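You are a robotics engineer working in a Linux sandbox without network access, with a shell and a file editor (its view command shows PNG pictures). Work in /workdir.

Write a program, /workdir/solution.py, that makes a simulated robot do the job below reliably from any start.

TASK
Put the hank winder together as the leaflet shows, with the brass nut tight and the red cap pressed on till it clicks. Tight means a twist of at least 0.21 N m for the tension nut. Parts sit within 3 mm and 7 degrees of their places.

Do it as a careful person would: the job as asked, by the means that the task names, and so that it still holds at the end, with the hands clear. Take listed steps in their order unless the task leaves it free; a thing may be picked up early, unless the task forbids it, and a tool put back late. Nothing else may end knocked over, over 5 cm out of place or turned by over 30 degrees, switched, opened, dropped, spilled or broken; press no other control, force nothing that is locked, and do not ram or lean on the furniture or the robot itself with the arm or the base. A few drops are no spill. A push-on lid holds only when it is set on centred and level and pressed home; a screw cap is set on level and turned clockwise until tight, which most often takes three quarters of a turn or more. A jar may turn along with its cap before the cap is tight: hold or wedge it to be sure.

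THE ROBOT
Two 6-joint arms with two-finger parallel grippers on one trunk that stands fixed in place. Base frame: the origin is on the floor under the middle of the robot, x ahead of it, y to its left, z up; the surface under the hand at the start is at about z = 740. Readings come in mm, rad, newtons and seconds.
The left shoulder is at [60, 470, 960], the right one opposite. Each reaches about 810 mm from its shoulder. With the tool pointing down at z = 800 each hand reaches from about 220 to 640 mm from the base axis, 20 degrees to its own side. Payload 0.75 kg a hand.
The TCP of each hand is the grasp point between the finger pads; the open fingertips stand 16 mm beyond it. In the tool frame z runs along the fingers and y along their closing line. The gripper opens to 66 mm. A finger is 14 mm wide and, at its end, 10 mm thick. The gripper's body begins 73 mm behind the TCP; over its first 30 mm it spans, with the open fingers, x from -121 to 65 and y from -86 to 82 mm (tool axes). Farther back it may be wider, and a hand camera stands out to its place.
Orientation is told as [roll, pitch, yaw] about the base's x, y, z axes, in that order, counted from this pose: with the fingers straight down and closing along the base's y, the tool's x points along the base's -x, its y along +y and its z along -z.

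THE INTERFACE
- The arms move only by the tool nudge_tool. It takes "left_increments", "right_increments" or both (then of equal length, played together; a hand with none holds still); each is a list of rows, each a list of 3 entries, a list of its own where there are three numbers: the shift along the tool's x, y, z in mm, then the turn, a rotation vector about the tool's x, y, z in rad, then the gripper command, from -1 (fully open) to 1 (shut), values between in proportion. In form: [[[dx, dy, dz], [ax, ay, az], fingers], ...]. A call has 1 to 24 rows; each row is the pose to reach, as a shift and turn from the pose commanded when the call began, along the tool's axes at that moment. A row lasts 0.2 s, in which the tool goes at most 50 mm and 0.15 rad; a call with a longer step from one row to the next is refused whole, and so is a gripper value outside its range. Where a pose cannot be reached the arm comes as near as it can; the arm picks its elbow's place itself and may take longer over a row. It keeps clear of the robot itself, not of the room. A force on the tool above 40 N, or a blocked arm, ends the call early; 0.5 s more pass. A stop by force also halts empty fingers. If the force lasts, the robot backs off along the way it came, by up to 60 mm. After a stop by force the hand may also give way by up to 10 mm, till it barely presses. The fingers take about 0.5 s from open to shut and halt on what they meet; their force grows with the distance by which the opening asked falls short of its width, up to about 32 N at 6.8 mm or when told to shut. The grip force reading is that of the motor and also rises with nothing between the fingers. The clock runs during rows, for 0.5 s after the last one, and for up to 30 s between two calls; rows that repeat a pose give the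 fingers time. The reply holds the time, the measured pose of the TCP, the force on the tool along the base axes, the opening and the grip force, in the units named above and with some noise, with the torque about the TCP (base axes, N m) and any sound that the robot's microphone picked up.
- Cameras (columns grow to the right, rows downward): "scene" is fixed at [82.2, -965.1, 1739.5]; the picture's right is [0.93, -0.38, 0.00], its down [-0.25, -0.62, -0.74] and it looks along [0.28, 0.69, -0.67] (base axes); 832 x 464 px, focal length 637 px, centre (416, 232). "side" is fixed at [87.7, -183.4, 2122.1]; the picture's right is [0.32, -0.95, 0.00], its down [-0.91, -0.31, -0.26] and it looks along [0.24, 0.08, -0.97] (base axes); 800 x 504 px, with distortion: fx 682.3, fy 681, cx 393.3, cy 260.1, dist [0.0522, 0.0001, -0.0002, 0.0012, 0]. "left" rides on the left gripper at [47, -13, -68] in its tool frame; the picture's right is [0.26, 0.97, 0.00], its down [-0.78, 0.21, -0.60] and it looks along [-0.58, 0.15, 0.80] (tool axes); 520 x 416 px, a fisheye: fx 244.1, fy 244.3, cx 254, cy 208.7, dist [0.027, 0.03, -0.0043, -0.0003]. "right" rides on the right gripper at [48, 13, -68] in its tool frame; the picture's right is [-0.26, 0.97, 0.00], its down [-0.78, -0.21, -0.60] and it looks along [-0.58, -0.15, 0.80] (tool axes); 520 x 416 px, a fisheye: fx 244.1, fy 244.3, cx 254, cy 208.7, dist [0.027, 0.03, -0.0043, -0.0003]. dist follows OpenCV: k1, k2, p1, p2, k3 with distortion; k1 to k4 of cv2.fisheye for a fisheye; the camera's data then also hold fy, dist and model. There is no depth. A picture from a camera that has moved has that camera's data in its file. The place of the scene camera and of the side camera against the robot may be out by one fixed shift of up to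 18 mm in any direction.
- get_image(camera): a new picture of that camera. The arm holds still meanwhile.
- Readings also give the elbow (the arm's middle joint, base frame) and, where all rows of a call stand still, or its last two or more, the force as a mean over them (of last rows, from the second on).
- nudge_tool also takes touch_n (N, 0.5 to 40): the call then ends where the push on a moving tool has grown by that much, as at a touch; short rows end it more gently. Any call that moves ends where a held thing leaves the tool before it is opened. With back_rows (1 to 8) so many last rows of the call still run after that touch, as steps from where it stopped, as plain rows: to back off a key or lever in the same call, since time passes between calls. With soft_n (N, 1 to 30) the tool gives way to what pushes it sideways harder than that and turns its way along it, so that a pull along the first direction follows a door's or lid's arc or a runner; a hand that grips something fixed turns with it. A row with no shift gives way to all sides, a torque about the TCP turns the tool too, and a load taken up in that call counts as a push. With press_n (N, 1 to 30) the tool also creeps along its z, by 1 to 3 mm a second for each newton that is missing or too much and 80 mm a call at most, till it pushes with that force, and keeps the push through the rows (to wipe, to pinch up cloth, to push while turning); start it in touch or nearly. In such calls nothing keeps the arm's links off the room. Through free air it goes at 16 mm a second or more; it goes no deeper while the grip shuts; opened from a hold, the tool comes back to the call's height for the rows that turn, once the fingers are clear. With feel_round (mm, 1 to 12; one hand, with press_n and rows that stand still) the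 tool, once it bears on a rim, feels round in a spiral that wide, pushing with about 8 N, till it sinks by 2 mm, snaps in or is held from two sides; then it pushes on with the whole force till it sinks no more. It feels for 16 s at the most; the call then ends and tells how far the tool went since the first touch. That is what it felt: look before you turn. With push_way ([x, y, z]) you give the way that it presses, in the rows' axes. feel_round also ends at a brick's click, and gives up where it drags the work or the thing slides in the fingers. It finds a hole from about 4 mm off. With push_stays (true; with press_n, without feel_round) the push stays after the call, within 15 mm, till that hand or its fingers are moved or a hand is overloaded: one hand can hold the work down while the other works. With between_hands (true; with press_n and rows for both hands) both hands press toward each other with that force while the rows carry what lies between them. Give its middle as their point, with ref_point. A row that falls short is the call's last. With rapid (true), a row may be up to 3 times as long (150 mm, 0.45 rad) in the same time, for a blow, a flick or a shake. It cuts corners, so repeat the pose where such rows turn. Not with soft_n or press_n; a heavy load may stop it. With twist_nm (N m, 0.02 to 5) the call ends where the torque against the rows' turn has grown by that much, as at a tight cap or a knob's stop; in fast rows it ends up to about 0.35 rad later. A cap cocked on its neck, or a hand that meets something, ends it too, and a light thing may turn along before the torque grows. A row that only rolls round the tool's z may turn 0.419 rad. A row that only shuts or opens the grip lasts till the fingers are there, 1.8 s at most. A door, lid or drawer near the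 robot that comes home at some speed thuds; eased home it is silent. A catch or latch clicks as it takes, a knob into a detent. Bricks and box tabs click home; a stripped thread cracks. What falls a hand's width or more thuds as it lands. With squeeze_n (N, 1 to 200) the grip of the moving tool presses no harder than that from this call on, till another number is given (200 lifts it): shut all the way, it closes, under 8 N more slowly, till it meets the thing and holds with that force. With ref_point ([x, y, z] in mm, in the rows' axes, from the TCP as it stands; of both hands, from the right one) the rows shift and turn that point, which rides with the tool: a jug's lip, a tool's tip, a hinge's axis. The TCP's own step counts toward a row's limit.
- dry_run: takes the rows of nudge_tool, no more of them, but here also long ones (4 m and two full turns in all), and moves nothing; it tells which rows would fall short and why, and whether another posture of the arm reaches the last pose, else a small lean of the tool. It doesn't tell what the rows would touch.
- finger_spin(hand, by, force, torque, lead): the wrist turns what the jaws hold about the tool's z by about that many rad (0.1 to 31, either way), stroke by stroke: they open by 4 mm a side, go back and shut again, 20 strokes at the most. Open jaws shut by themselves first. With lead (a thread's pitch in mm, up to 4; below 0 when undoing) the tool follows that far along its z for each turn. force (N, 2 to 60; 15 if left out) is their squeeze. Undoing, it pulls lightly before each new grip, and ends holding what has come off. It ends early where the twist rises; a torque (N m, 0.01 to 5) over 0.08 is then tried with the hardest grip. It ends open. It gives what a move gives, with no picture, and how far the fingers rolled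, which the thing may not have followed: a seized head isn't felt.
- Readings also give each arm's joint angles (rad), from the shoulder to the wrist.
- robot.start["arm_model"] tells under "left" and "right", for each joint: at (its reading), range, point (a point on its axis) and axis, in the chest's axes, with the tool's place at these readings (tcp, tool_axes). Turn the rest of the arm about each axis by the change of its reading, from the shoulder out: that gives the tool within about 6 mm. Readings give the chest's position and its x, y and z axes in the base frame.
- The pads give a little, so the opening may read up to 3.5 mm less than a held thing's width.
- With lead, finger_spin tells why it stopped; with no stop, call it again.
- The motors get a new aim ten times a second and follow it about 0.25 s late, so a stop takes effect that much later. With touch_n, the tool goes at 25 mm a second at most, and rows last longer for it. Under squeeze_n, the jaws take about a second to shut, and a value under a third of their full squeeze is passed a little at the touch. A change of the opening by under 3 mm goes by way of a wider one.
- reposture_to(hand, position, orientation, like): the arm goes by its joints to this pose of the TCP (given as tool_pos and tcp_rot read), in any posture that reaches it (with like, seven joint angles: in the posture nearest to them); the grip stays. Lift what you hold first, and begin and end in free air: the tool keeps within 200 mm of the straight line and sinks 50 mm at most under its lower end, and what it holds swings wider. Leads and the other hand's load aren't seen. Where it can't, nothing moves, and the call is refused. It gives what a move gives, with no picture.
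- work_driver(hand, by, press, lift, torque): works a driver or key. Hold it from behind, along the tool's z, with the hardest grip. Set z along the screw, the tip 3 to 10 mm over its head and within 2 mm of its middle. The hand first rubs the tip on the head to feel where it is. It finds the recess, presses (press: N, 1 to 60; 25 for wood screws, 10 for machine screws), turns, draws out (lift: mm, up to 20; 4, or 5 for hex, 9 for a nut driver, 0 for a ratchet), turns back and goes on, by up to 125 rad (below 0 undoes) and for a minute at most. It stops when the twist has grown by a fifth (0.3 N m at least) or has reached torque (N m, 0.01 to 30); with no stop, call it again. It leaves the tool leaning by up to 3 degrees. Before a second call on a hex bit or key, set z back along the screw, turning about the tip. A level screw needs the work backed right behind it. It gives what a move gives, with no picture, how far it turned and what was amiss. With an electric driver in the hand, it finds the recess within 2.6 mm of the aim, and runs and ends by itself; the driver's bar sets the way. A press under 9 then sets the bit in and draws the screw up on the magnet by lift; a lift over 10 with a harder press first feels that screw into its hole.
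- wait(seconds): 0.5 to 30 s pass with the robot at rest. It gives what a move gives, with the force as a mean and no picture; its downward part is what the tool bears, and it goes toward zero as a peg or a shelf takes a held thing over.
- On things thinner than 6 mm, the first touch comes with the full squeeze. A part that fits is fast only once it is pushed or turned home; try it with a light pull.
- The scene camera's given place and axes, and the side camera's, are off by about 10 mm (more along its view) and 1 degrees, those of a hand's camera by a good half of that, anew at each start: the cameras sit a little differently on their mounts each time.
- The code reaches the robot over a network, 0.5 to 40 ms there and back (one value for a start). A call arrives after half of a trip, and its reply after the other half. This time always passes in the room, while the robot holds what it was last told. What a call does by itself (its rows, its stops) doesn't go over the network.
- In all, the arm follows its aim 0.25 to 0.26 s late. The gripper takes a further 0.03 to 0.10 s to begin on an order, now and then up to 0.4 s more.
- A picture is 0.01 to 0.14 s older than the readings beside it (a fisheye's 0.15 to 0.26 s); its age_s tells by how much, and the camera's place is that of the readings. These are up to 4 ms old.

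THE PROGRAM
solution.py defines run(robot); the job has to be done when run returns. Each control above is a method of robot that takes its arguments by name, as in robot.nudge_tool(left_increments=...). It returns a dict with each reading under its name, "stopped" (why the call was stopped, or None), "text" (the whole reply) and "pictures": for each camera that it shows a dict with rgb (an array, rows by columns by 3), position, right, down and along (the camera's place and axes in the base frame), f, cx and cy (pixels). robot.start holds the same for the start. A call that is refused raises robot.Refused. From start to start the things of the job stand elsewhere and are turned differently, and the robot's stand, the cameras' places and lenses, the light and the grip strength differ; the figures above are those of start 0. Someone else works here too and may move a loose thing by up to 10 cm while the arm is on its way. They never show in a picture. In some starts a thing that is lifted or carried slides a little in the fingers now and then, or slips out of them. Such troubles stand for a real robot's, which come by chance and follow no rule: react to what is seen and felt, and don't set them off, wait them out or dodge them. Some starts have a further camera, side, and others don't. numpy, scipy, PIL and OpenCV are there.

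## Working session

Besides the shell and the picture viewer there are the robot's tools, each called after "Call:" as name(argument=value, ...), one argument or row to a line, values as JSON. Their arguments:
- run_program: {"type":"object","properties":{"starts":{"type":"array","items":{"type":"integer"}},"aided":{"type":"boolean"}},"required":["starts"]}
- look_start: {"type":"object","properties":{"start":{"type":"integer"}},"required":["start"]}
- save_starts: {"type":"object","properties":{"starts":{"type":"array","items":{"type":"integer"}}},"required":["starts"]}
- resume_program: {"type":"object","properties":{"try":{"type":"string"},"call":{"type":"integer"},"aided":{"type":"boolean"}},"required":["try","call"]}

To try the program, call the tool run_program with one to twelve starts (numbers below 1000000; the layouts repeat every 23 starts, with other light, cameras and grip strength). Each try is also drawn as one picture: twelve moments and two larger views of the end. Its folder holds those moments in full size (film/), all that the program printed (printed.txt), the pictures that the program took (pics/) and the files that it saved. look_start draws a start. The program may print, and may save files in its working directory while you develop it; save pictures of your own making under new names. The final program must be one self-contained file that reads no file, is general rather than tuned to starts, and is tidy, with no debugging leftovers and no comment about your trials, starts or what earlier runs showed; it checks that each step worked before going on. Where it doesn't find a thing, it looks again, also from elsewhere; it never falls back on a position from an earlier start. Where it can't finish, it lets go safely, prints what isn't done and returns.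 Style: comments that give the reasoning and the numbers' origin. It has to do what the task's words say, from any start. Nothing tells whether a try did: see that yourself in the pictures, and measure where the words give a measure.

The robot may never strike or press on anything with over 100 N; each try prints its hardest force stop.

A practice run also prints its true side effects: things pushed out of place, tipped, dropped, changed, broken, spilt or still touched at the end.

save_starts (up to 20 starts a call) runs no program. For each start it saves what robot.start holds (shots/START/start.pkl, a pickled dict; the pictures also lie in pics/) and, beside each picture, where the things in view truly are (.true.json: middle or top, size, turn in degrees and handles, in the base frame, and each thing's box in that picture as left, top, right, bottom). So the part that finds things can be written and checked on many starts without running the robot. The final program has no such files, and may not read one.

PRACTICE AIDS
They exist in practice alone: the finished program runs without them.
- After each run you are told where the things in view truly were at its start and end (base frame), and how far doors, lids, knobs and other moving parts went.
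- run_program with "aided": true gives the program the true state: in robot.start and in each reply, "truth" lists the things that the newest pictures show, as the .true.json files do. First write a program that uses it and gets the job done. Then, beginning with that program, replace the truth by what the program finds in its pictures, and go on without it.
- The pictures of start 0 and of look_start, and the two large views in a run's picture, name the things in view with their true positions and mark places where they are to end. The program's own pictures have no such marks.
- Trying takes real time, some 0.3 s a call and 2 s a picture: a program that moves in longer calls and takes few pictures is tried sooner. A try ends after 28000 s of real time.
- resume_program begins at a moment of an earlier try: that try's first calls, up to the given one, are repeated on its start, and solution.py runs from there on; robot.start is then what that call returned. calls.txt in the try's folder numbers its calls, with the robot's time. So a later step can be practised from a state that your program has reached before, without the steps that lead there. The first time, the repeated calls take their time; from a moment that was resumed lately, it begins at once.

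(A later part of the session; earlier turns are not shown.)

```bash
cd /workdir && cat src/d_hand.py mc.py
```

```text
# ------------------------------------------------------------------------------------------------ the hands

def friction_band(q):
    """Middle and half width of the range of (command - angle) in which each joint sticks.

    Measured by driving the joints to and fro. The shoulder's grows with the arm's weight, so with its reach.
    """
    lever = 306 * np.sin(q[1] + 0.196) + FOREARM * np.sin(q[1] + q[2])
    middle = np.array([0, 0.5 - 0.0022 * lever, -0.35, 0, -0.15, 0])
    half = np.array([0.14, 0.62 + 0.001 * lever, 0.45, 0.05, 0.18, 0.13])
    return middle * DEG, half * DEG


class Load:
    """A part in the fingers, and its pose in tool axes. It stands in for the grasp as that has turned out."""

    def __init__(self, part, grasp, tool):
        self.part, self.opening, self.width = part, grasp.opening, grasp.width
        self.origin, self.pose = tool @ inv(grasp.tool), inv(grasp.tool)

    @property
    def tool(self):
        return inv(self.pose)


class Hand:
    """One arm. Its joints are springs with dry friction; the readings tell exactly where they have got to."""

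    def __init__(self, robot, side, calibration, sounds):
        self.robot, self.side, self.calibration, self.sounds = robot, side, calibration, sounds
        self.slots = slice(0, 15) if side == "left" else slice(15, 30)
        self.casts = []
        self.note(robot.start)
        self.lead = friction_band(self.q)[0]  # how far each joint's command is believed to be ahead of its angle
        self.ways = np.zeros(6)  # which way each joint went when that was last known
        self.friction = np.ones(6)  # this arm's bands against the usual ones; learnt as it goes
        self.opening = OPEN
        self.load = None

    def note(self, reading):
        self.reading = reading
        self.q = inverse(self.side, read_pose(reading, self.side))
        self.width = reading[self.side + "_width"]
        self.listen(reading)

    def listen(self, reply):
        self.sounds += " ".join(re.findall(r"heard:(.*)", reply.get("text", ""))).replace(",", " ").split()

    def tool_at(self, q):
        error = self.calibration.state[self.slots]
        return at(error[6:9]) @ forward(self.side, q + error[:6])

    def joints_for(self, T, least_elbow=STRAIGHTEST):
        error = self.calibration.state[self.slots]
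        return inverse(self.side, at(-error[6:9]) @ T, least_elbow + error[2]) - error[:6]

    @property
    def tool(self):
        return self.tool_at(self.q)

    @property
    def holding(self):
        return self.load is not None and self.width > self.load.width - 6

    @property
    def slack(self):
        """A resting shoulder sticks till its command has gone on by up to 0.45 degrees: so many mm at the tool."""
        return 0.45 * DEG * max(norm((place_of(self.tool) - SHOULDER[self.side])[:2]), 400)

    @property
    def bearing(self):
        """Whether something pushes the tool up; on a free way down, the joints' friction reads as about 5 N."""
        return self.reading[self.side + "_ft_force"][2] > 5.5

    def band(self, q):
        middle, half = friction_band(q)
        return middle, half * self.friction

    def send(self, steps, **options):
        """One call, from poses relative to the last command. False if it was stopped."""
        rows = [[place_of(step).tolist(), turn_of(step).tolist(), 1 - 2 * self.opening / OPEN] for step in steps]
        try:
            self.note(self.robot.nudge_tool(**{self.side + "_increments": rows}, **options))
        except self.robot.Refused as refusal:
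            raise Trouble(f"a move was refused ({refusal})") from None
        if self.reading["stopped"]:  # the command is then the measured pose
            self.lead, self.ways = np.zeros((2, 6))
        return not self.reading["stopped"]

    def commands(self, path):
        """Commands for the rows of path, and the way that each joint goes last. Each leads by its friction."""
        middle, half = self.band(self.q)
        angles, ways, commands = self.q, 0, [self.q + self.lead]
        wanted = self.q + np.clip(self.lead, middle - half, middle + half)
        for q in path:
            middle, half = self.band(q)
            moves = abs(q - angles) > 0.025 * DEG
            ways = np.where(moves, np.sign(q - angles), ways)
            wanted = np.where(moves, q + middle + ways * half, wanted)
            angles = np.where(moves, q, angles)
            # Where a joint turns back its command leaps, and a row may take only 50 mm and 0.15 rad.
            step = inv(forward(self.side, commands[-1])) @ forward(self.side, wanted)
            excess = max(1, norm(place_of(step)) / 45, norm(turn_of(step)) / 0.135)
            commands.append(commands[-1] + (wanted - commands[-1]) / excess)
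        return np.array(commands), ways

    def learn(self, before, ways):
        """After a move through free air: a joint that has turned back shows how wide its band is."""
        middle, half = self.band(self.q)
        if norm(self.q - before) < 0.15:
            excess = ways * (self.lead - middle) / half - 1
            learnt = self.friction * (1 + (ways * self.ways < 0) * np.clip(0.25 * excess, -0.15, 0.15))
            self.friction = np.clip(learnt, 0.5, 1.8)
            middle, half = self.band(self.q)
        # A joint that has moved trails at the band's edge; one that has not is somewhere within the band.
        moved = (ways != 0) & (abs(self.q - before) > 0.06 * DEG)
        self.lead = np.where(moved, middle + ways * half, np.clip(self.lead, middle - half, middle + half))
        self.ways = np.where(moved, ways, self.ways)

    def play(self, path, pressing=False, **options):
        """Take the joints through the rows of path. False if something has stopped them.

        pressing: the tool may be held up. It then pushes with 1 to 2 N for each mm that it falls short, and the
        next call takes that push off again.
        """
        path, stops = list(path), 0
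        while path:
            before, rows, path = self.q, path[:24], path[24:]
            commands, ways = self.commands(rows)
            poses = forward(self.side, commands)
            arrived = self.send(inv(poses[0]) @ poses[1:], **options)
            if arrived:
                self.lead = commands[-1] - self.q
                if not pressing:
                    self.learn(before, ways)
            if self.load and not self.holding:
                raise Trouble("it is not between the fingers")
            if not arrived:
                stops += 1
                if self.q[2] > STRETCHED or stops > 2:
                    return False
                path = rows[norm(np.array(rows) - self.q).argmin():] + rows[-1:] + path
        return True

    def line(self, goal, pace, start=None, least_elbow=STRAIGHTEST):
        """Joint rows that take the wrist straight to a tool pose, gently at both ends; pace is in mm a row."""
        q = np.array([self.q if start is None else self.joints_for(start), self.joints_for(goal)])
        ends = self.tool_at(q)
        wrists = place_of(ends) - WRIST_TO_TCP * axis_of(ends)
        length = max(norm(wrists[1] - wrists[0]) + WRIST_TO_TCP * angle(*axis_of(ends)),
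                     280 * abs(q[1] - q[0])[3:].sum())  # so the wrist's joints turn by under 0.1 rad a row
        count = int(length / pace) + 3
        speeds = np.minimum(np.minimum(np.arange(count) + 1, count - np.arange(count)), 3)
        shares = (np.cumsum(speeds) / speeds.sum())[:, None]
        poses = self.tool_at(q[0] + shares * (q[1] - q[0]))
        poses[:, :3, 3] = wrists[0] + shares * (wrists[1] - wrists[0]) + WRIST_TO_TCP * axis_of(poses)
        return self.joints_for(poses, least_elbow)

    def go(self, goal, pace=8.0, **options):
        path = self.line(goal, pace)
        return self.play([*path, path[-1]], **options)

    def miss(self, goal, point):
        """How far a point that rides with the tool is from where it would be with the tool at goal."""
        return apply(self.tool, point) - apply(goal, point)

    def steer(self, goal, point, sink, **options):
        """A small move that puts point where goal has it; sideways only, unless it is to sink.

        Turning back, the shoulder and the elbow miss by some mm. So the elbow rests and the shoulder only ever sinks,
        while the waist and the wrist, which have little friction, make up the rest with a lean of under a degree.
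        """
        def error(q):
            T = self.tool_at(q)
            return np.r_[(apply(goal, point) - apply(T, point)) * (1, 1, sink), 25 * turn_of(goal @ inv(T))]

        q, joints = self.q, np.eye(6)[[0, 1, 3, 4, 5] if sink else [0, 3, 4, 5]]
        for _ in range(2):
            slopes = np.array([error(q) - error(q + 1e-3 * joint) for joint in joints]) / 1e-3
            q = q + np.linalg.solve(slopes @ slopes.T + 50 * np.eye(len(joints)), slopes @ error(q)) @ joints
        return self.play([q] * 2, **options)

    def settle(self, goal, point, tolerance):
        """In free air, from above: correct until point is within tolerance of its goal sideways, and not above it."""
        for _ in range(6):
            miss = self.miss(goal, point)
            if norm(miss[:2]) > 4 or miss[2] > 12:
                self.go(at(max(miss[2] - 12, min(miss[2], 4)) * Z) @ goal)
            elif miss[2] > 1.2 or norm(miss[:2]) > tolerance:
                self.steer(goal, point, miss[2] > 1.2)
            else:
                break

    def lower(self, goal, point, step, way=Z):
        """Go down to goal step by step, or until the tool is held up. Gives the height that is left.

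        In long steps the elbow joins in, which makes them less exact.
        """
        left, long = self.miss(goal, point)[2], step > 5
        for height in [*np.linspace(left, 0, max(int(np.ceil(left / step)), 0) + 1)[1:], -2]:
            if height < 0 and (long or left < 1.8 or self.bearing):
                break  # the step beyond the goal is only for a shoulder that still sticks
            aim = at(height / way[2] * way) @ goal
            arrived = self.go(aim, 5, pressing=True) if long else self.steer(aim, point, True, pressing=True)
            left = self.miss(goal, point)[2]
            if left > height + self.slack * (1 if self.bearing else 2) + 4 * long or not arrived:
                break
        return left

    def roll(self, turn, step, **options):
        """Turn the last joint alone, by step a row; all else keeps its command."""
        command = self.q + self.lead + turn * np.eye(6)[5]
        arrived = self.send(about(Z, np.linspace(0, turn, int(abs(turn) / step) + 2)[1:]), **options)
        if arrived:
            self.lead = command - self.q
        return arrived

    def grip(self, opening, **options):
        self.opening = opening
        self.play([self.q] * 3, **options)

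    def look(self):
        """A picture is up to 0.26 s old, so the arm first gets time to settle."""
        self.note(self.robot.wait(seconds=0.5))
        reply = self.robot.get_image(camera=self.side)
        self.listen(reply)
        view = View(self, reply["pictures"][self.side])
        view.balance()
        return view
from t30 import *
def make(seed):
    r=np.random.default_rng(seed); cal=Calibration(); hs={s:FakeHand(s,cal) for s in SHOULDER}
    bx=460+r.choice([0,0,0,0,-50,50]); by=-265+r.choice([0,0,0,-100,100,50,-50])
    cal.state[30:]=bx+10+r.normal()*8,by+360+r.normal()*5,r.normal()*.015,bx,by,0
    job=Assembler.__new__(Assembler); job.calibration=cal; job.room=room=Room(cal)
    room.leaflet=pose(r.uniform(-13,13)*DEG*Z,(bx+r.uniform(210,300),by+r.uniform(40,290),TABLE)); room.near_edge=bx-177; room.left_edge=by+572
    job.hands=[hs['right'],hs['left']]; job.right,job.left=job.hands
    for h in job.hands: h.q=np.array([0,-.47,2.1,0,1.5,0])
    room.map_fixtures()
    for k in (6,4,1,0,2,3,5,7,8,9):
        p=room.parts[k]; s=p.shape
        if s is GUIDE: p.pose=room.board@pose(90*DEG*Z,(90,-125,749)); continue
        H=room.heights(); W=H.widened(1)
        while True:
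            xy=place_of(room.board)[:2]+(r.uniform(-190,200),r.uniform(-222,205))
            lying=r.random()<{BUSH:.5,PEG:.5,CAP:.3,NUT:.1,SPOOL:.1}.get(s,0)
            T=about(Z,r.uniform(0,6.3))@about(Y,lying*(84 if s is PEG else 90)*DEG)@at(-s.middle)
            level=749 if np.all(abs(apply(inv(room.board),np.r_[xy,0])[:2])<BOARD.half-3) else 740
            T=at(np.r_[xy,level-apply(T,s.solid)[:,2].min()])@T; P=apply(T,s.solid)
            if W.gap(T[None],s.solid)[0]>-.3 and room.on_table(np.r_[xy,0][None])[0] and (apply(inv(room.leaflet),P)[:,0]<-25).all() and min(norm(xy-S[:2]) for S in SHOULDER.values())<690: break
        p.pose=T
    return job
def why(job,p):
    pl=job.planner(p); sp=pl.space; shape=p.shape; T=p.pose; o=''
    if shape.round: T=frame(Z+1e-3*X,axis_of(T),place_of(T))
    poses=np.concatenate([side@spins(shape) for side in([T,flipped(shape,T)] if shape.reversible else [T])])
    if shape is ARM: poses=np.concatenate([poses @ at(shape.middle) @ about(X, skew * DEG) @ at(-shape.middle) for skew in (0,7, -7, 14, -14, 21, -21)])
    for h in job.hands:
        n=np.zeros(5,int)
        for row in pl.grasps:
            t=(poses@np.array([g.tool for g in row])[:,None]).reshape(-1,4,4); g=row[0]
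            t=t[axis_of(t)[:,2]<-np.cos(63*DEG)]
            t=t[room_to_limits(h.joints_for(t))>0]; n[0]+=len(t)
            t=t[room_to_limits(h.joints_for(at(60*Z)@t))>0]; n[1]+=len(t)
            t=t[sp.tight.gap(t,gripper_fingers(g.opening))>1]; n[2]+=len(t)
            t=t[sp.tight.gap(at(25*way_out(t))@t,gripper_fingers(g.opening))>1]; n[3]+=len(t)
            t=t[sp.body.gap(t,BODY)>2]; n[4]+=len(t)
        o+=' %s%s'%(h.side[0],n.tolist())
    return o+' picks %d'%len(pl.picks(p.pose,pl.grasps))
def play(job,verbose=False):
    out=[];bad=[]
    for p in job.room.parts:
        o=p.shape.name[-5:]+':'; done=False
        for k in range(6):
            m=job.planner(p).plan(); q=p
            if m is None and p.shape is ARM:
                t=time.time(); d=job.planner(p).pull()
                if d: o+='PULL%s%s(%.1f,%.0fs) '%(d.hand.side[0],place_of(d.seat.pose-p.pose).round(),d.cost,time.time()-t); p.pose=d.seat.pose; continue
            if m is None:
                T=p.pose
                try: q,spot=job.in_the_way(p)
                except Trouble: p.pose=T; break
                m=job.planner(q).plan(None,spot); o+='[%s]'%q.shape.name[-5:]
                if m is None: break
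            o+='%s%.0f(%.1f)'%(m.hand.side[0],np.degrees(m.grasp.lean),m.cost); q.pose=m.seat.pose
            if m.seat.final: done=True; break
            tl=np.degrees(angle(axis_of(q.pose),Z)); o+='>%d,%d/%.0f '%(*q.middle[:2],tl)
            if tl<30: q.pose=at(np.r_[q.middle[:2],apply(q.pose,q.shape.solid)[:,2].min()])@(about(Z,np.arctan2(q.pose[1,0],q.pose[0,0])))
        if not done:
            c=p.middle; bad.append('%d %s board%s leaf %.0f reach %.0f/%.0f tilt %.0f yaw %.0f'%(job.room.parts.index(p),o,apply(inv(job.room.board),c).round().astype(int).tolist(),apply(inv(job.room.leaflet),c)[0],*[norm((c-SHOULDER[s])[:2]) for s in('right','left')],np.degrees(angle(axis_of(p.pose),Z)),np.degrees(np.arctan2(*(p.pose[1::-1,0] if p.shape is ARM else p.pose[1::-1,2]))))+why(job,p))
        p.pose=job.seat_of(p).pose; p.fitted=True; job.nut_tight=job.room.parts[3].fitted; out.append(o)
    if verbose: print(' | '.join(out))
    return bad,sum(o.count('>') for o in out)
if __name__=='__main__':
    n=0;f=0;R=[]
    for seed in eval(sys.argv[1]):
        t=time.time(); bad,relays=play(make(seed),len(sys.argv)>2); n+=1; f+=bool(bad); R.append(relays)
        if bad: print(seed,*bad,sep='\n   ' if len(bad)>1 else ' ',flush=True)
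    print(f,'of',n,'relays',np.mean(R),'cpu',time.process_time())
```

```bash
cd /workdir && cat src/a_geometry.py; sed -n 1,140p src/c_parts.py
```

```text
"""Assemble the hank winder.

The hand cameras first calibrate both arms on the edges of the parts board and of the winder's base. Then each
part is found, picked up, measured in the fingers, threaded on and checked, in the leaflet's order. A part that is
out of the right arm's reach, or lies on its side, is first set down upright on a free spot.

Lengths are in mm, angles in rad, poses are 4 x 4 matrices. Sizes of things and colours are measured in calibrated
hand camera pictures; the robot's figures are from its description.
"""
import re
from functools import lru_cache

import cv2
import numpy as np
from scipy.spatial.transform import Rotation

cv2.setNumThreads(1)

X, Y, Z = np.eye(3)
DEG = np.pi / 180
CROSS = np.array([np.pad(np.cross(np.eye(3), axis), (0, 1)).ravel() for axis in (X, Y, Z)])  # v @ CROSS: v x (.)
TABLE = 740.0


class Trouble(Exception):
    """A step did not work; the caller looks again and tries anew."""


# ------------------------------------------------------------------------------------------------ poses

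def norm(v):
    return np.sqrt(dot(v, v))


def unit(v):
    return v / (norm(v)[..., None] + 1e-12)


def dot(a, b):
    return np.einsum("...i,...i", a, b)


def angle(a, b):
    return np.arccos(np.clip(dot(unit(a), unit(b)), -1, 1))


def pose(turn=(0, 0, 0), shift=(0, 0, 0)):
    """Pose(s) from rotation vector(s) and position(s)."""
    turn = np.asarray(turn, float)
    K = (turn @ CROSS).reshape(turn.shape[:-1] + (4, 4))
    amount = np.sqrt(dot(turn, turn) + 1e-18)[..., None, None]
    return at(shift) @ (np.eye(4) + np.sin(amount) / amount * K + (1 - np.cos(amount)) / amount ** 2 * K @ K)


def about(axis, amount):
    return pose(np.multiply.outer(amount, axis))


def at(position):
    T = np.zeros(np.shape(position)[:-1] + (4, 4)) + np.eye(4)
    T[..., :3, 3] = position
    return T


def frame(x, z, origin):
    """Pose(s) with the given z axis and the x axis as near to x as that allows."""
    z = unit(np.asarray(z, float))
    x = unit(x - z * dot(x, z)[..., None])
    x, z, origin = np.broadcast_arrays(x, z, origin)
    T = at(origin)
    T[..., :3, :3] = np.stack([x, np.cross(z, x), z], -1)
    return T


def inv(T):
    return np.linalg.inv(T)


def turn_of(T):
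    return Rotation.from_matrix(T[..., :3, :3].reshape(-1, 3, 3)).as_rotvec().reshape(T.shape[:-2] + (3,))


def place_of(T):
    return T[..., :3, 3]


def axis_of(T):
    return T[..., :3, 2]


def rotate(T, vectors):
    return vectors @ np.swapaxes(T[..., :3, :3], -1, -2)


def apply(T, points):
    """Points (n, 3) carried by one pose or by many; one point (3,) by one pose."""
    return rotate(T, points) + (place_of(T) if T.ndim == 2 else place_of(T)[..., None, :])


def grid(*ranges):
    """All combinations of the given values, one to a row."""
    return np.stack(np.meshgrid(*ranges, indexing="ij"), -1).reshape(-1, len(ranges)).astype(float)


def block(low, high, gap):
    """Points all over a box."""
    points = grid(*(np.linspace(a, b, int(np.ceil((b - a) / gap)) + 1) for a, b in zip(low, high)))
    return points[((points == low) | (points == high)).any(1)]


# ------------------------------------------------------------------------------------------------ kinematics
# Link lengths and ranges as robot.start["arm_model"] lists them: waist, shoulder, elbow and a spherical wrist.

SHOULDER = {"left": np.array([60.0, 470.0, 960.0]), "right": np.array([60.0, -470.0, 960.0])}
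JOINT_AXES = (Z, Y, Y, Z, Y, Z)
UPPER_ARM, FOREARM, WRIST_TO_TCP = np.array([59.55, 0, 300.0]), 300.0, 199.8
LINKS = (0 * Z, UPPER_ARM, FOREARM * Z, 0 * Z, 0 * Z, WRIST_TO_TCP * Z)
# The ranges less a margin; the elbow and the wrist's pitch also keep away from their stretched (singular) poses.
JOINT_MIN = np.array([-2.9, -1.7, 0.60, -2.9, 0.20, -2.9])
JOINT_MAX = np.array([2.9, 1.19, 2.90, 2.9, 2.10, 2.9])
STRETCHED = 0.82  # below this elbow angle the joints' friction alone reads as up to 40 N along the arm
STRAIGHTEST = 0.54  # the elbow is never told to go beyond this, whatever pose is asked for
POINTING_DOWN = about(Y, np.pi)


def chain(side, q):
    """The frames of the six joints and, last, of the tool."""
    frames = [at(SHOULDER[side])]
    for j, (axis, link) in enumerate(zip(JOINT_AXES, LINKS)):
        frames.append(frames[-1] @ about(axis, q[..., j]) @ at(link))
    return frames


def forward(side, q):
    return chain(side, q)[-1]


def inverse(side, T, least_elbow=0.0):
    """Joint angles for tool pose(s), elbow up. The tool falls short of a pose that takes a straighter elbow."""
    wrist = place_of(T) - WRIST_TO_TCP * axis_of(T) - SHOULDER[side]
    upper, lean = norm(UPPER_ARM), np.arctan2(UPPER_ARM[0], UPPER_ARM[2])
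    bend = np.arccos(np.clip((dot(wrist, wrist) - upper ** 2 - FOREARM ** 2) / (2 * upper * FOREARM), -1, 1))
    bend = np.maximum(bend, least_elbow - lean)
    waist = np.arctan2(wrist[..., 1], wrist[..., 0])
    shoulder = (np.arctan2(norm(wrist[..., :2]), wrist[..., 2]) - lean
                - np.arctan2(FOREARM * np.sin(bend), upper + FOREARM * np.cos(bend)))
    M = about(Y, -shoulder - bend - lean) @ about(Z, -waist) @ T
    return np.stack([waist, shoulder, bend + lean, np.arctan2(M[..., 1, 2], M[..., 0, 2]),
                     np.arccos(np.clip(M[..., 2, 2], -1, 1)), np.arctan2(M[..., 2, 1], -M[..., 2, 0])], -1)


def room_to_limits(q):
    """How far the joint nearest to its limit is from it; below 0 the pose is not to be used."""
    return np.minimum(q - JOINT_MIN, JOINT_MAX - q).min(-1)


def read_pose(reading, side):
    turn = Rotation.from_euler("xyz", reading[side + "_tcp_rot"]).as_rotvec()
    return pose(turn, reading[side + "_tool_pos"]) @ POINTING_DOWN


# ------------------------------------------------------------------------------------------------ the gripper
# In tool axes. In the other hand's pictures a finger is a thin wedge that widens toward the rail, but its end takes up
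# the 14 x 10 mm of the robot's description.

OPEN = 66.0
TIPS = 16 * Z
BITE = 11.5 * Z  # on the pads, just behind their tips; this point is put on a part's axis
#                        z, x from, x to, y from, y to (y counts outward from half the opening)
FINGER_LOOK = np.array([[-73, -24, 24, 8, 30], [-55, -29, 29, 6.5, 27], [-45, -26, 28, 6, 26], [-25, -17, 21, 4, 20],
                        [15.5, -1.5, 9, 0, 2]])
FINGER_BULK = np.vstack([FINGER_LOOK[:-1], [-2, -8, 14, 0, 10], [16, -7, 7, 0, 10]])


def finger(sections, side, width, step):
    """Rings of eight points round one finger, step apart from the rail to the tip."""
    z = np.linspace(sections[0, 0], sections[-1, 0], int(np.ptp(sections[:, 0]) / step) + 1)
    x0, x1, y0, y1 = (np.interp(z, sections[:, 0], column)[:, None] for column in sections[:, 1:].T)
    u, v = np.array([[0, 0.5, 1, 1, 1, 0.5, 0, 0], [0, 0, 0, 0.5, 1, 1, 1, 0.5]])
    return np.stack([x0 + u * (x1 - x0), side * (width / 2 + y0 + v * (y1 - y0)), z[:, None] + 0 * u], -1)
# ------------------------------------------------------------------------------------------------ the parts
# A part's own frame has its origin under its middle and z upward, as it stands in the finished winder.

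SMOOTH, CREASE, HOLE, SEAM = range(4)
BORE = 4.3  # radius of the holes
SHADE = np.float32(0.85)  # how much a colour counts that has the right hue but is too dark, between the fingers


class Paint:
    """Ranges of ln R/G, ln G/B and ln brightness, as measured on the parts."""

    def __init__(self, *ranges):
        self.low, self.high = np.array(ranges, np.float32).T
        self.vivid = np.any(self.low[:2] * self.high[:2] > 0)  # not a grey, as most of the background is

    def __call__(self, colours, shaded=False):
        """1 within the ranges, fading to 0 outside them. In the shade, the right hue alone counts for most of that."""
        beyond = (colours - np.clip(colours, self.low, self.high)) / np.float32([0.05, 0.07, 0.15])
        hue, brightness = np.exp(-0.5 * dot(beyond[..., :2], beyond[..., :2])), np.exp(-0.5 * beyond[..., 2] ** 2)
        return hue * np.maximum(brightness, SHADE * (shaded & (beyond[..., 2] < 0)))


CORK = Paint((0.31, 0.55), (0.30, 0.60), (-0.9, 0.3))
YARN = Paint((-1.6, -0.45), (-0.05, 0.35), (-1.8, 0.3))
BLACK = Paint((-0.1, 0.2), (-0.2, 0.1), (-2.0, -0.5))
PALE = Paint((0.0, 0.14), (-0.07, 0.08), (-0.15, 1.2))
BRASS = Paint((0.12, 0.55), (0.65, 2.0), (-1.2, 0.7))
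BLUE = Paint((-1.4, -0.06), (-1.5, -0.22), (-1.2, 0.8))
BROWN = Paint((0.36, 0.75), (0.12, 0.50), (-1.3, 0.1))
RED = Paint((0.7, 2.0), (-0.15, 0.3), (-1.3, 0.4))


def paleness(colours):
    """Steel and white plastic are brighter than the table, or at least a little warmer."""
    return PALE(colours) * np.clip(2 * colours[..., 2] + 9 * colours[..., 0] - 0.25, 0, 1)


class Shape:
    """What a part looks like: points along its edges, points on its faces, and its paint."""

    def __init__(self, name, height, paints, reversible, mirror=False):
        self.name, self.height, self.paints, self.reversible, self.mirror = name, height, paints, reversible, mirror
        self.middle = Z * height / 2
        self.edges = np.zeros((0, 17))  # point, tangent, the normals of the two faces that meet, way out, kind, paint
        self.faces = np.zeros((0, 7))  # point, normal, paint
        self.solid = None  # points all over it, closely set
        self.discs = []  # (z, radius) of cross sections that can hide the part's own edges
        self.ring = np.zeros((0, 3))  # the line guide's white ring; it tells which end is up
        self.round = False

    def add_edge(self, points, tangents, first, second, kind, out=None, paint=0):
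        columns = np.broadcast_arrays(points, tangents, first, second, first + second if out is None else out)
        self.edges = np.vstack([self.edges, np.hstack([*columns, np.tile((kind, paint), (len(points), 1))])])

    def add_face(self, points, normals, paint=0):
        columns = np.broadcast_arrays(points, normals)
        self.faces = np.vstack([self.faces, np.hstack([*columns, np.full((len(points), 1), paint)])])

    def add_hole(self, centre, normal):
        radial = spokes(14)
        self.add_edge(centre + BORE * radial, np.cross(Z, radial), normal, normal, HOLE, -radial, len(self.paints) - 1)
        return self

    def turned(self, *profile, band=None):
        """A solid of revolution, from (radius, z) corners that run from the bottom's middle to the top's.

        band: the one stretch of the profile that has the first paint, if the rest has the second.
        """
        self.round, self.profile = True, np.array(profile, float)
        self.radius = self.profile[:, 0].max()
        steps = np.diff(self.profile, axis=0)
        normals = unit(steps[:, ::-1] * (1, -1))
        for i, (start, step, (outward, upward)) in enumerate(zip(self.profile, steps, normals)):
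            paint, radial = int(band not in (None, i)), spokes(int(1.6 * start[0]) + 10)
            circle, tangents = start[0] * radial + start[1] * Z, np.cross(Z, radial)
            if i and np.linalg.det(steps[i - 1:i + 1]) > 0:
                self.add_edge(circle, tangents, normals[i - 1, 0] * radial + normals[i - 1, 1] * Z,
                              outward * radial + upward * Z, CREASE, paint=paint)
                self.discs.append(start[::-1])
            if i == band:
                self.add_edge(circle, tangents, radial, radial, SEAM, -Z)
                self.add_edge(circle + step[1] * Z, tangents, radial, radial, SEAM, Z)
            if step[1] > 5:
                self.discs += [(z, r - 0.3) for r, z in start + np.outer((0.2, 0.5, 0.8), step)]
            for r, z in start + np.outer(spaced(norm(step)), step):
                radial = spokes(int(r) + 3)
                self.add_face(r * radial + z * Z, outward * radial + upward * Z, paint)
                if abs(step[1]) > 3:  # as on a prism of 32 faces, whose edges show only in its outline
                    radial, before, after = (spokes(32, phase) for phase in (0, -0.5, 0.5))
                    self.add_edge(r * radial + z * Z, unit(step[0] * radial + step[1] * Z),
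                                  outward * before + upward * Z, outward * after + upward * Z, SMOOTH, paint=paint)
        self.solid = np.vstack([r * spokes(int(4 * r) + 4) + z * Z for start, step in zip(self.profile, steps)
                                for r, z in start + np.outer(np.linspace(0, 1, int(norm(step) / 1.5) + 2), step)])
        for (r, z), normal in ((profile[0], -Z), (profile[-1], Z)):
            if r > 0:
                self.add_hole(z * Z, normal)
        return self

    def boxed(self, *size):
        self.half = np.array(size) / 2
        self.radius = norm(self.half[:2])
        centre, axes = Z * self.half[2], np.eye(3)
        self.solid = block(-self.half, self.half, 1.5) + centre
        for k in range(3):
            along, u, v = np.roll(axes, -k, 0)
            spread = [(2 * spaced(2 * dot(self.half, axis), gap) - 1) for axis, gap in ((along, 4.5), (u, 5), (v, 5))]
            for a, b in grid((1, -1), (1, -1)):
                points = centre + self.half * (np.outer(spread[0], along) + a * u + b * v)
                self.add_edge(points, along, a * u, b * v, CREASE)
            for a in (1, -1):
                self.add_face(centre + self.half * (grid(*spread[1:]) @ [u, v] + a * along), a * along)
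        return self

    def ringed(self, z, radius):
        self.ring = spokes(12)[:, (0, 2, 1)] * radius + z * Z
        self.solid = np.vstack([self.solid, spokes(32)[:, (0, 2, 1)] * (radius + 1) + z * Z])
        return self

    def likeness(self, colours, which, shaded):
        """How well each colour matches the paint that is given for it."""
        return np.choose(which.astype(int), [paint(colours, shaded) for paint in self.paints])

    def shows_paint(self, sight, normals):
        """Seen at a flat angle, any face mirrors the room. Polished steel is pale only where it mirrors the ceiling."""
        facing = dot(sight, normals)
        return 2 * facing * normals[..., 2] - sight[..., 2] > 0.2 if self.mirror else facing > 0.3

    def unhidden(self, points, eyes):
        """Which of the part's points no cross section of its own hides from the eyes; all in its frame."""
        shown = np.ones(points.shape[:-1], bool)
        sight = eyes - points
        for z, radius in self.discs:
            share = (z - points[..., 2]) / (sight[..., 2] + 1e-9)
            shown &= (share < 1e-3) | (norm((points + share[..., None] * sight)[..., :2]) > radius)
        return shown


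def spokes(count, phase=0.0):
    return about(Z, (np.arange(count) + phase) * 2 * np.pi / count)[:, :3, 0]
```

```bash
cd /workdir && cat src/e_room.py
```

```text
# ------------------------------------------------------------------------------------------------ the room

BOARD_TOP, BASE_TOP, TALLEST = 749.0, 754.0, 816.0
# On the base, in its frame: place and height of the tip.
FEED_SPINDLE, ARM_SPINDLE, SOCKET = np.array([[0, 115, 834.6], [0, -65, 810.6], [0, 52, 774.0]])
STACKS = (FEED_SPINDLE, (WASHER, SPOOL, CONE, NUT)), (SOCKET, (GUIDE,)), (ARM_SPINDLE, (BUSH, ARM, CAP))
NUT_THREAD = 7.2  # how far above its seat the nut rests on the thread before it is turned
SURE = 17  # a fit's score over three pictures: 20 or more for a part, under 15 for a shadow or a fitting
PAPER = Paint((-0.05, 0.2), (-0.15, 0.1), (0.35, 2.0))


def groundness(colours):
    table = np.exp(-0.5 * (norm(colours[..., :2]) / 0.03) ** 2) * (abs(colours[..., 2]) < 0.35)
    return np.maximum(table, np.maximum(*(norm(colours[..., :2] - c[:2]) < 0.1 for c in (WOOD, GREEN))))


def disc(size):
    return cv2.getStructuringElement(cv2.MORPH_ELLIPSE if size > 3 else cv2.MORPH_RECT, (size, size))


def post(x, y, top, radius):
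    points = block((-radius, -radius, top), (radius, radius, top), 1)
    return points[norm(points[:, :2]) <= radius] + (x, y, 0)


def slab(x, y, top, half_x, half_y):
    return block((x - half_x, y - half_y, top), (x + half_x, y + half_y, top), 1.3)


def board_fittings():
    """The board's locating pins, rails, peg cups and the line guide's holder, in its frame."""
    pins = (-95, -120), (-95, -45), (-95, 30), (-95, 115), (-10, -125), (85, 115)
    return np.vstack([post(x, y, 755, 3) for x, y in pins] + [slab(-10, y, 757, 20, 4) for y in (-5, 85)]
                     + [post(90, y, 764, 11) for y in (-50, 20)] + [slab(90, -125, 765, 16, 13)])


def gripper_body():
    """Points on the rail, the cameras and the wrist, in tool axes, some 4 mm larger than measured."""
    return np.vstack([block((-37, -82, -102), (37, 82, -72), 9), block((35, -32, -100), (72, 32, -60), 9),
                      block((-124, -32, -142), (-60, 32, -92), 12), block((-45, -45, -240), (50, 45, -110), 25)])


@lru_cache(maxsize=32)
def gripper_fingers(width):
    """Points on both fingers, close enough together to notice a spindle.

    They include the room that the fingers' broad roots sweep as they shut on a part that is 14 to 18 mm narrower.
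    """
    rings = np.concatenate([finger(FINGER_BULK, side, width, 5) for side in (1, -1)]
                           + [finger(FINGER_BULK, side, max(width - 16, 0), 5)[:13:2] for side in (1, -1)])
    between = (rings + np.roll(rings, 1, 1)) / 2
    return np.concatenate([rings, between[:, (1, 2, 5, 6)]], 1).reshape(-1, 3)


BODY = gripper_body()
DECK = slab(130, 0, 838, 34, 650)  # the robot's own, which carries both arms: up to x = 160 and z = 833, and a margin


class Heights:
    """The height of whatever stands on the table, on a 2 mm grid."""

    CORNER, STEP, SIZE = np.array([100.0, -900.0]), 2.0, (450, 800)

    def __init__(self, z=None):
        self.z = np.full(self.SIZE, TABLE, np.float32) if z is None else z

    def cells(self, points):
        index = ((points[..., :2] - self.CORNER) / self.STEP + 0.5).astype(int)
        return np.clip(index[..., 0], 0, self.SIZE[0] - 1), np.clip(index[..., 1], 0, self.SIZE[1] - 1)

    def plus(self, *clouds):
        z = self.z.copy()
        for points in clouds:
            np.maximum.at(z, self.cells(points), points[:, 2])
        return Heights(z)

    def widened(self, margin, operation=cv2.dilate):
        return Heights(operation(self.z, disc(2 * round(margin / self.STEP) + 1)))

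    def under(self, points):
        return self.z[self.cells(points)]

    def gap(self, poses, points):
        """For each pose, how far the lowest of the points is above what is under it."""
        gaps = [np.zeros(0)]
        for first in range(0, len(poses), 100):
            moved = apply(poses[first:first + 100], points)
            gaps.append((moved[..., 2] - self.under(moved)).min(1))
        return np.concatenate(gaps)


def votes(views, points, tests, on_table=None):
    """For each colour test, the share of the pictures in which each point looks that colour; near ones count more.

    Floor and leaflet are pale as well, so a picture has a say on paleness only if its line of sight ends on_table.
    """
    totals, weights = np.zeros((len(tests), len(points))), np.full((len(tests), len(points)), 0.15)
    for view in views:
        uv = view.project(points)
        weight = view.clear(uv) * np.minimum(250 / norm(points - view.eye), 1) ** 3
        seen = np.nonzero(weight > 0.08)[0]
        colours = view.colour(uv[seen])
        behind = view.eye + (points[seen] - view.eye) * ((TABLE - view.eye[2]) / (points[seen, 2:] - view.eye[2]))
        for k, test in enumerate(tests):
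            say = weight[seen] * (on_table(behind) if test is paleness else 1)
            totals[k, seen] += say * test(colours)
            weights[k, seen] += say
    return totals / weights


def find_leaflet(views):
    """Pose of the middle of the leaflet's foot, 420 mm wide: paper behind that line and none in front of it."""
    xs, ys, best = np.arange(450, 900, 4), np.arange(-700, 500, 4), (0.3, None)
    paper = votes(views, grid(xs, ys, [TABLE]), [PAPER]).reshape(len(xs), len(ys))
    for yaw in np.arange(-18, 19, 1.5) * DEG:
        spots = apply(about(Z, yaw), grid(xs, ys, [TABLE]))
        turned = sample(paper, (spots[:, 1::-1] - (ys[0], xs[0])) / 4).reshape(paper.shape)
        strip = cv2.blur(turned, (420 // 4, 3))
        score = (strip[4:] - strip[:-4]).ravel()
        if score.max() > best[0]:
            best = score.max(), pose(yaw * Z, spots[score.argmax() + 2 * len(ys)])
    return best[1]


def find_table(views, board):
    """The table's near edge (x) and left edge (y), going outward across the board, whose middle is given.

    In some lights the floor to the left looks half like the table. In doubt the table is taken to go on there, so
    that no part is left out of the search.
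    """
    xs, ys = board[0] + np.arange(120, -400, -4), board[1] + np.arange(-120, 400, 4)
    ground = votes(views, grid(xs, ys, [TABLE]), [groundness]).reshape(len(xs), len(ys))
    rows, columns = (np.percentile(ground, 88, axis) for axis in (1, 0))
    return xs[np.cumsum(rows - 0.5).argmax()], ys[np.cumsum(columns - 0.4).argmax()]


def leaflet_points(foot):
    """The sheet leans back 134 mm on its way up to 265 mm; it is taken 8 mm nearer and 25 mm wider on either side."""
    points = block((-8, -235, 0), (200, 235, 0), 1.3)
    points[:, 2] = np.minimum((points[:, 0] + 10) * 265 / 134, 275)
    return apply(foot, points)


class Part:
    def __init__(self, shape):
        self.shape = shape
        self.pose = None  # unknown until it is found
        self.last_seen = None
        self.views = []  # the pictures that show it where it lies now
        self.fitted = False  # in its place on the winder
        self.failed = []  # the tool poses at which taking it has not worked

    @property
    def middle(self):
        return apply(self.pose, self.shape.middle)

    def lose(self, spot):
        """It has to be found anew, first round spot."""
        self.pose, self.fitted, self.last_seen = None, False, spot


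def telling_views(views, spot, count=3):
    """The nearest pictures that show spot well and from clearly different directions."""
    around = spot + 12 * np.vstack([np.eye(3), -np.eye(3)])
    shown = {view: view.clear(view.project(around)).mean() for view in views}
    chosen = []
    for view in sorted(views, key=lambda view: norm(view.eye - spot) / (shown[view] + 0.01) ** 2):
        if shown[view] > 0.6 and all(angle(view.eye - spot, other.eye - spot) > 15 * DEG for other in chosen):
            chosen.append(view)
    return chosen[:count]


class Room:
    def __init__(self, calibration):
        self.calibration = calibration
        self.parts = [Part(shape) for shape in (WASHER, SPOOL, CONE, NUT, GUIDE, BUSH, ARM, CAP, PEG, PEG)]
        self.leaflet = self.near_edge = self.left_edge = None
        self.fixtures, self.mapped_base = Heights(), np.eye(4)

    @property
    def board(self):
        return BOARD.pose(self.calibration.state)

    @property
    def base(self):
        return BASE.pose(self.calibration.state)

    def map_fixtures(self):
        """Everything but the parts. Until the leaflet is found, a long one is assumed close behind the board."""
        for part in self.parts:
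            if part.fitted:  # it has gone along with the base
                part.pose = self.base @ inv(self.mapped_base) @ part.pose
        self.mapped_base = self.base
        on_board = np.vstack([slab(0, 0, BOARD_TOP, *BOARD.half), board_fittings()])
        on_base = np.vstack([slab(0, 0, BASE_TOP, *BASE.half), post(*FEED_SPINDLE, 4), post(*ARM_SPINDLE, 4),
                             slab(*SOCKET, 16, 13), slab(0, -400, 800, 250, 170)])  # the last is the other kit
        feet = [self.leaflet] if self.leaflet is not None else [
            at((self.board[0, 3] + 170, y, TABLE)) for y in (-400, 0, 400)]
        self.fixtures = Heights().plus(apply(self.board, on_board), apply(self.base, on_base), DECK,
                                       *map(leaflet_points, feet))

    def heights(self, without=None):
        return self.fixtures.plus(*(apply(part.pose, part.shape.solid) for part in self.parts
                                    if part.pose is not None and part is not without))

    def loose(self, besides=None):
        return [part for part in self.parts if part.pose is not None and not part.fitted and part is not besides]

    def gone(self, part, view):
        """Whether a picture has a clear line of sight to where the part was, and does not show it there."""
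        shape = part.shape
        points, normals = apply(part.pose, shape.faces[:, :3]), rotate(part.pose, shape.faces[:, 3:6])
        sight = unit(view.eye - points)
        steps = points + sight * np.arange(12, 130, 4)[:, None, None]
        open_view = (self.heights(without=part).widened(4).under(steps) < steps[..., 2]).all(0)
        facing = np.maximum(dot(sight, normals), 0) * shape.shows_paint(sight, normals)
        weight = facing * open_view * view.shows(points) * (norm(view.eye - points) < 260)
        paint = shape.likeness(view.colour(view.project(points)), shape.faces[:, 6], view.shaded)
        return weight.sum() > 0.5 * facing.sum() and weight @ paint < 0.15 * weight.sum()

    def on_table(self, points):
        """Which points lie over the open table, at least 6 mm inside its edges and in front of the leaflet."""
        inside = (points[:, 0] > self.near_edge + 6) & (points[:, 1] < self.left_edge - 6)
        if self.leaflet is None:
            return inside
        behind, beside, _ = apply(inv(self.leaflet), points).T
        return inside & ((behind < -6) | (abs(beside) > 225 + np.maximum(behind, 0)))

    def fit(self, shape, views, guesses):
        """Fit a loose part. If it seems to stand flat on table, board or base, it is tried exactly so as well:
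        pictures from above tell its height and tilt less well than that does."""
        fit = Fit(shape, views, guesses)
        if shape is ARM:
            fit = Fit(shape, views, slid(shape, fit.pose))
        T = fit.pose if axis_of(fit.pose)[2] > 0 else flipped(shape, fit.pose)
        x, y, bottom = place_of(T)
        level = max([TABLE] + [top for plate, top in ((BOARD, BOARD_TOP), (BASE, BASE_TOP)) if np.all(
            abs(apply(inv(plate.pose(self.calibration.state)), place_of(T))[:2]) < plate.half)])
        if angle(axis_of(T), Z) < 25 * DEG and abs(bottom - level) < 14:
            T = frame(T[:3, 0], Z, (x, y, level))
            T = T if axis_of(fit.pose)[2] > 0 else flipped(shape, T)
            flat = Fit(shape, views, T[None], (5, 3, 2, 1.2), (20, 20, 0.2, 0.003, 0.003, 0.6))
            if flat.score > 0.85 * fit.score:
                return flat
        return fit

    def candidates(self, parts, views):
        """Fits of these parts' shapes at the spots where their colours show from all sides, each with its pictures."""
        xs, ys = np.arange(self.near_edge - 40, 780, 3), np.arange(self.base[1, 3] - 230, self.left_edge + 60, 3)
        spots = grid(xs, ys, [TABLE])
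        spots[:, 2] = self.fixtures.widened(6, cv2.erode).under(spots)
        free = (spots[:, 2] < 760) & (self.heights().under(spots) <= self.fixtures.under(spots))
        shapes, heights = list(dict.fromkeys(part.shape for part in parts)), np.array([9, 18, 28, 42])
        tests = [paleness if shape.paints[0] is PALE else shape.paints[0] for shape in shapes]
        levels = np.array([votes(views, spots + height * Z, tests, self.on_table) for height in heights])
        # When only a few parts are left to find, fainter spots are tried as well.
        spare, faint = (2, 0.3) if len(parts) > 3 else (5, 0.08)
        for k, shape in enumerate(shapes):
            maps = levels[heights < shape.height + 8, k].reshape(-1, len(xs), len(ys))
            if tests[k] is paleness:  # what is pale over more than 40 mm is no part
                maps = [cv2.morphologyEx(level, cv2.MORPH_TOPHAT, disc(15)) for level in maps]
            blurred = [cv2.GaussianBlur(level * free.reshape(level.shape), (0, 0), min(shape.radius, 16) / 6)
                       for level in maps]
            strength, extent = np.max(blurred, 0).ravel(), max(shape.radius, shape.height / 2)
            lookalikes = sum(part.shape.paints[0] is shape.paints[0] for part in parts)
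            for tried in range(lookalikes + spare):
                if strength.max() < (0.08 if tried < lookalikes else faint):
                    break
                spot = spots[strength.argmax()].copy()
                core = (norm(spots - spot) < 1.7 * extent) & (strength > 0.7 * strength.max())
                spot[:2] = spots[core, :2].mean(0)
                strength[norm(spots[:, :2] - spot[:2]) < 1.1 * extent + 8] = 0
                chosen = telling_views(views, spot + 12 * Z)
                if len(chosen) > 1:
                    yield self.fit(shape, chosen, resting_poses(shape, spot)), shape, chosen

    def find(self, parts, views, least=SURE):
        """Find those of the parts that are missing. Gives the spots that look only a little like one, best first.

        The best fits choose first, and no two parts share a spot.
        """
        parts, hints = [part for part in parts if part.pose is None], []
        for fit, shape, chosen in sorted(self.candidates(parts, views) if parts else [], key=lambda one: -one[0].score):
            middle = apply(fit.pose, shape.middle)
            wanted = [part for part in parts if part.shape is shape and part.pose is None]
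            if wanted and all(norm(part.middle - middle) > 16 for part in self.parts if part.pose is not None):
                # Close to the leaflet a weak fit will not do: the sheet's white foot passes for a pale part.
                if fit.good and fit.score > (least if self.on_table(middle[None] + 10 * X)[0] else SURE):
                    wanted[0].pose, wanted[0].views = fit.pose, chosen
                else:
                    hints.append(middle)
        # The parts that are found no longer draw the search away from their neighbours.
        return hints if all(part.pose is None for part in parts) else self.find(parts, views, least)
```

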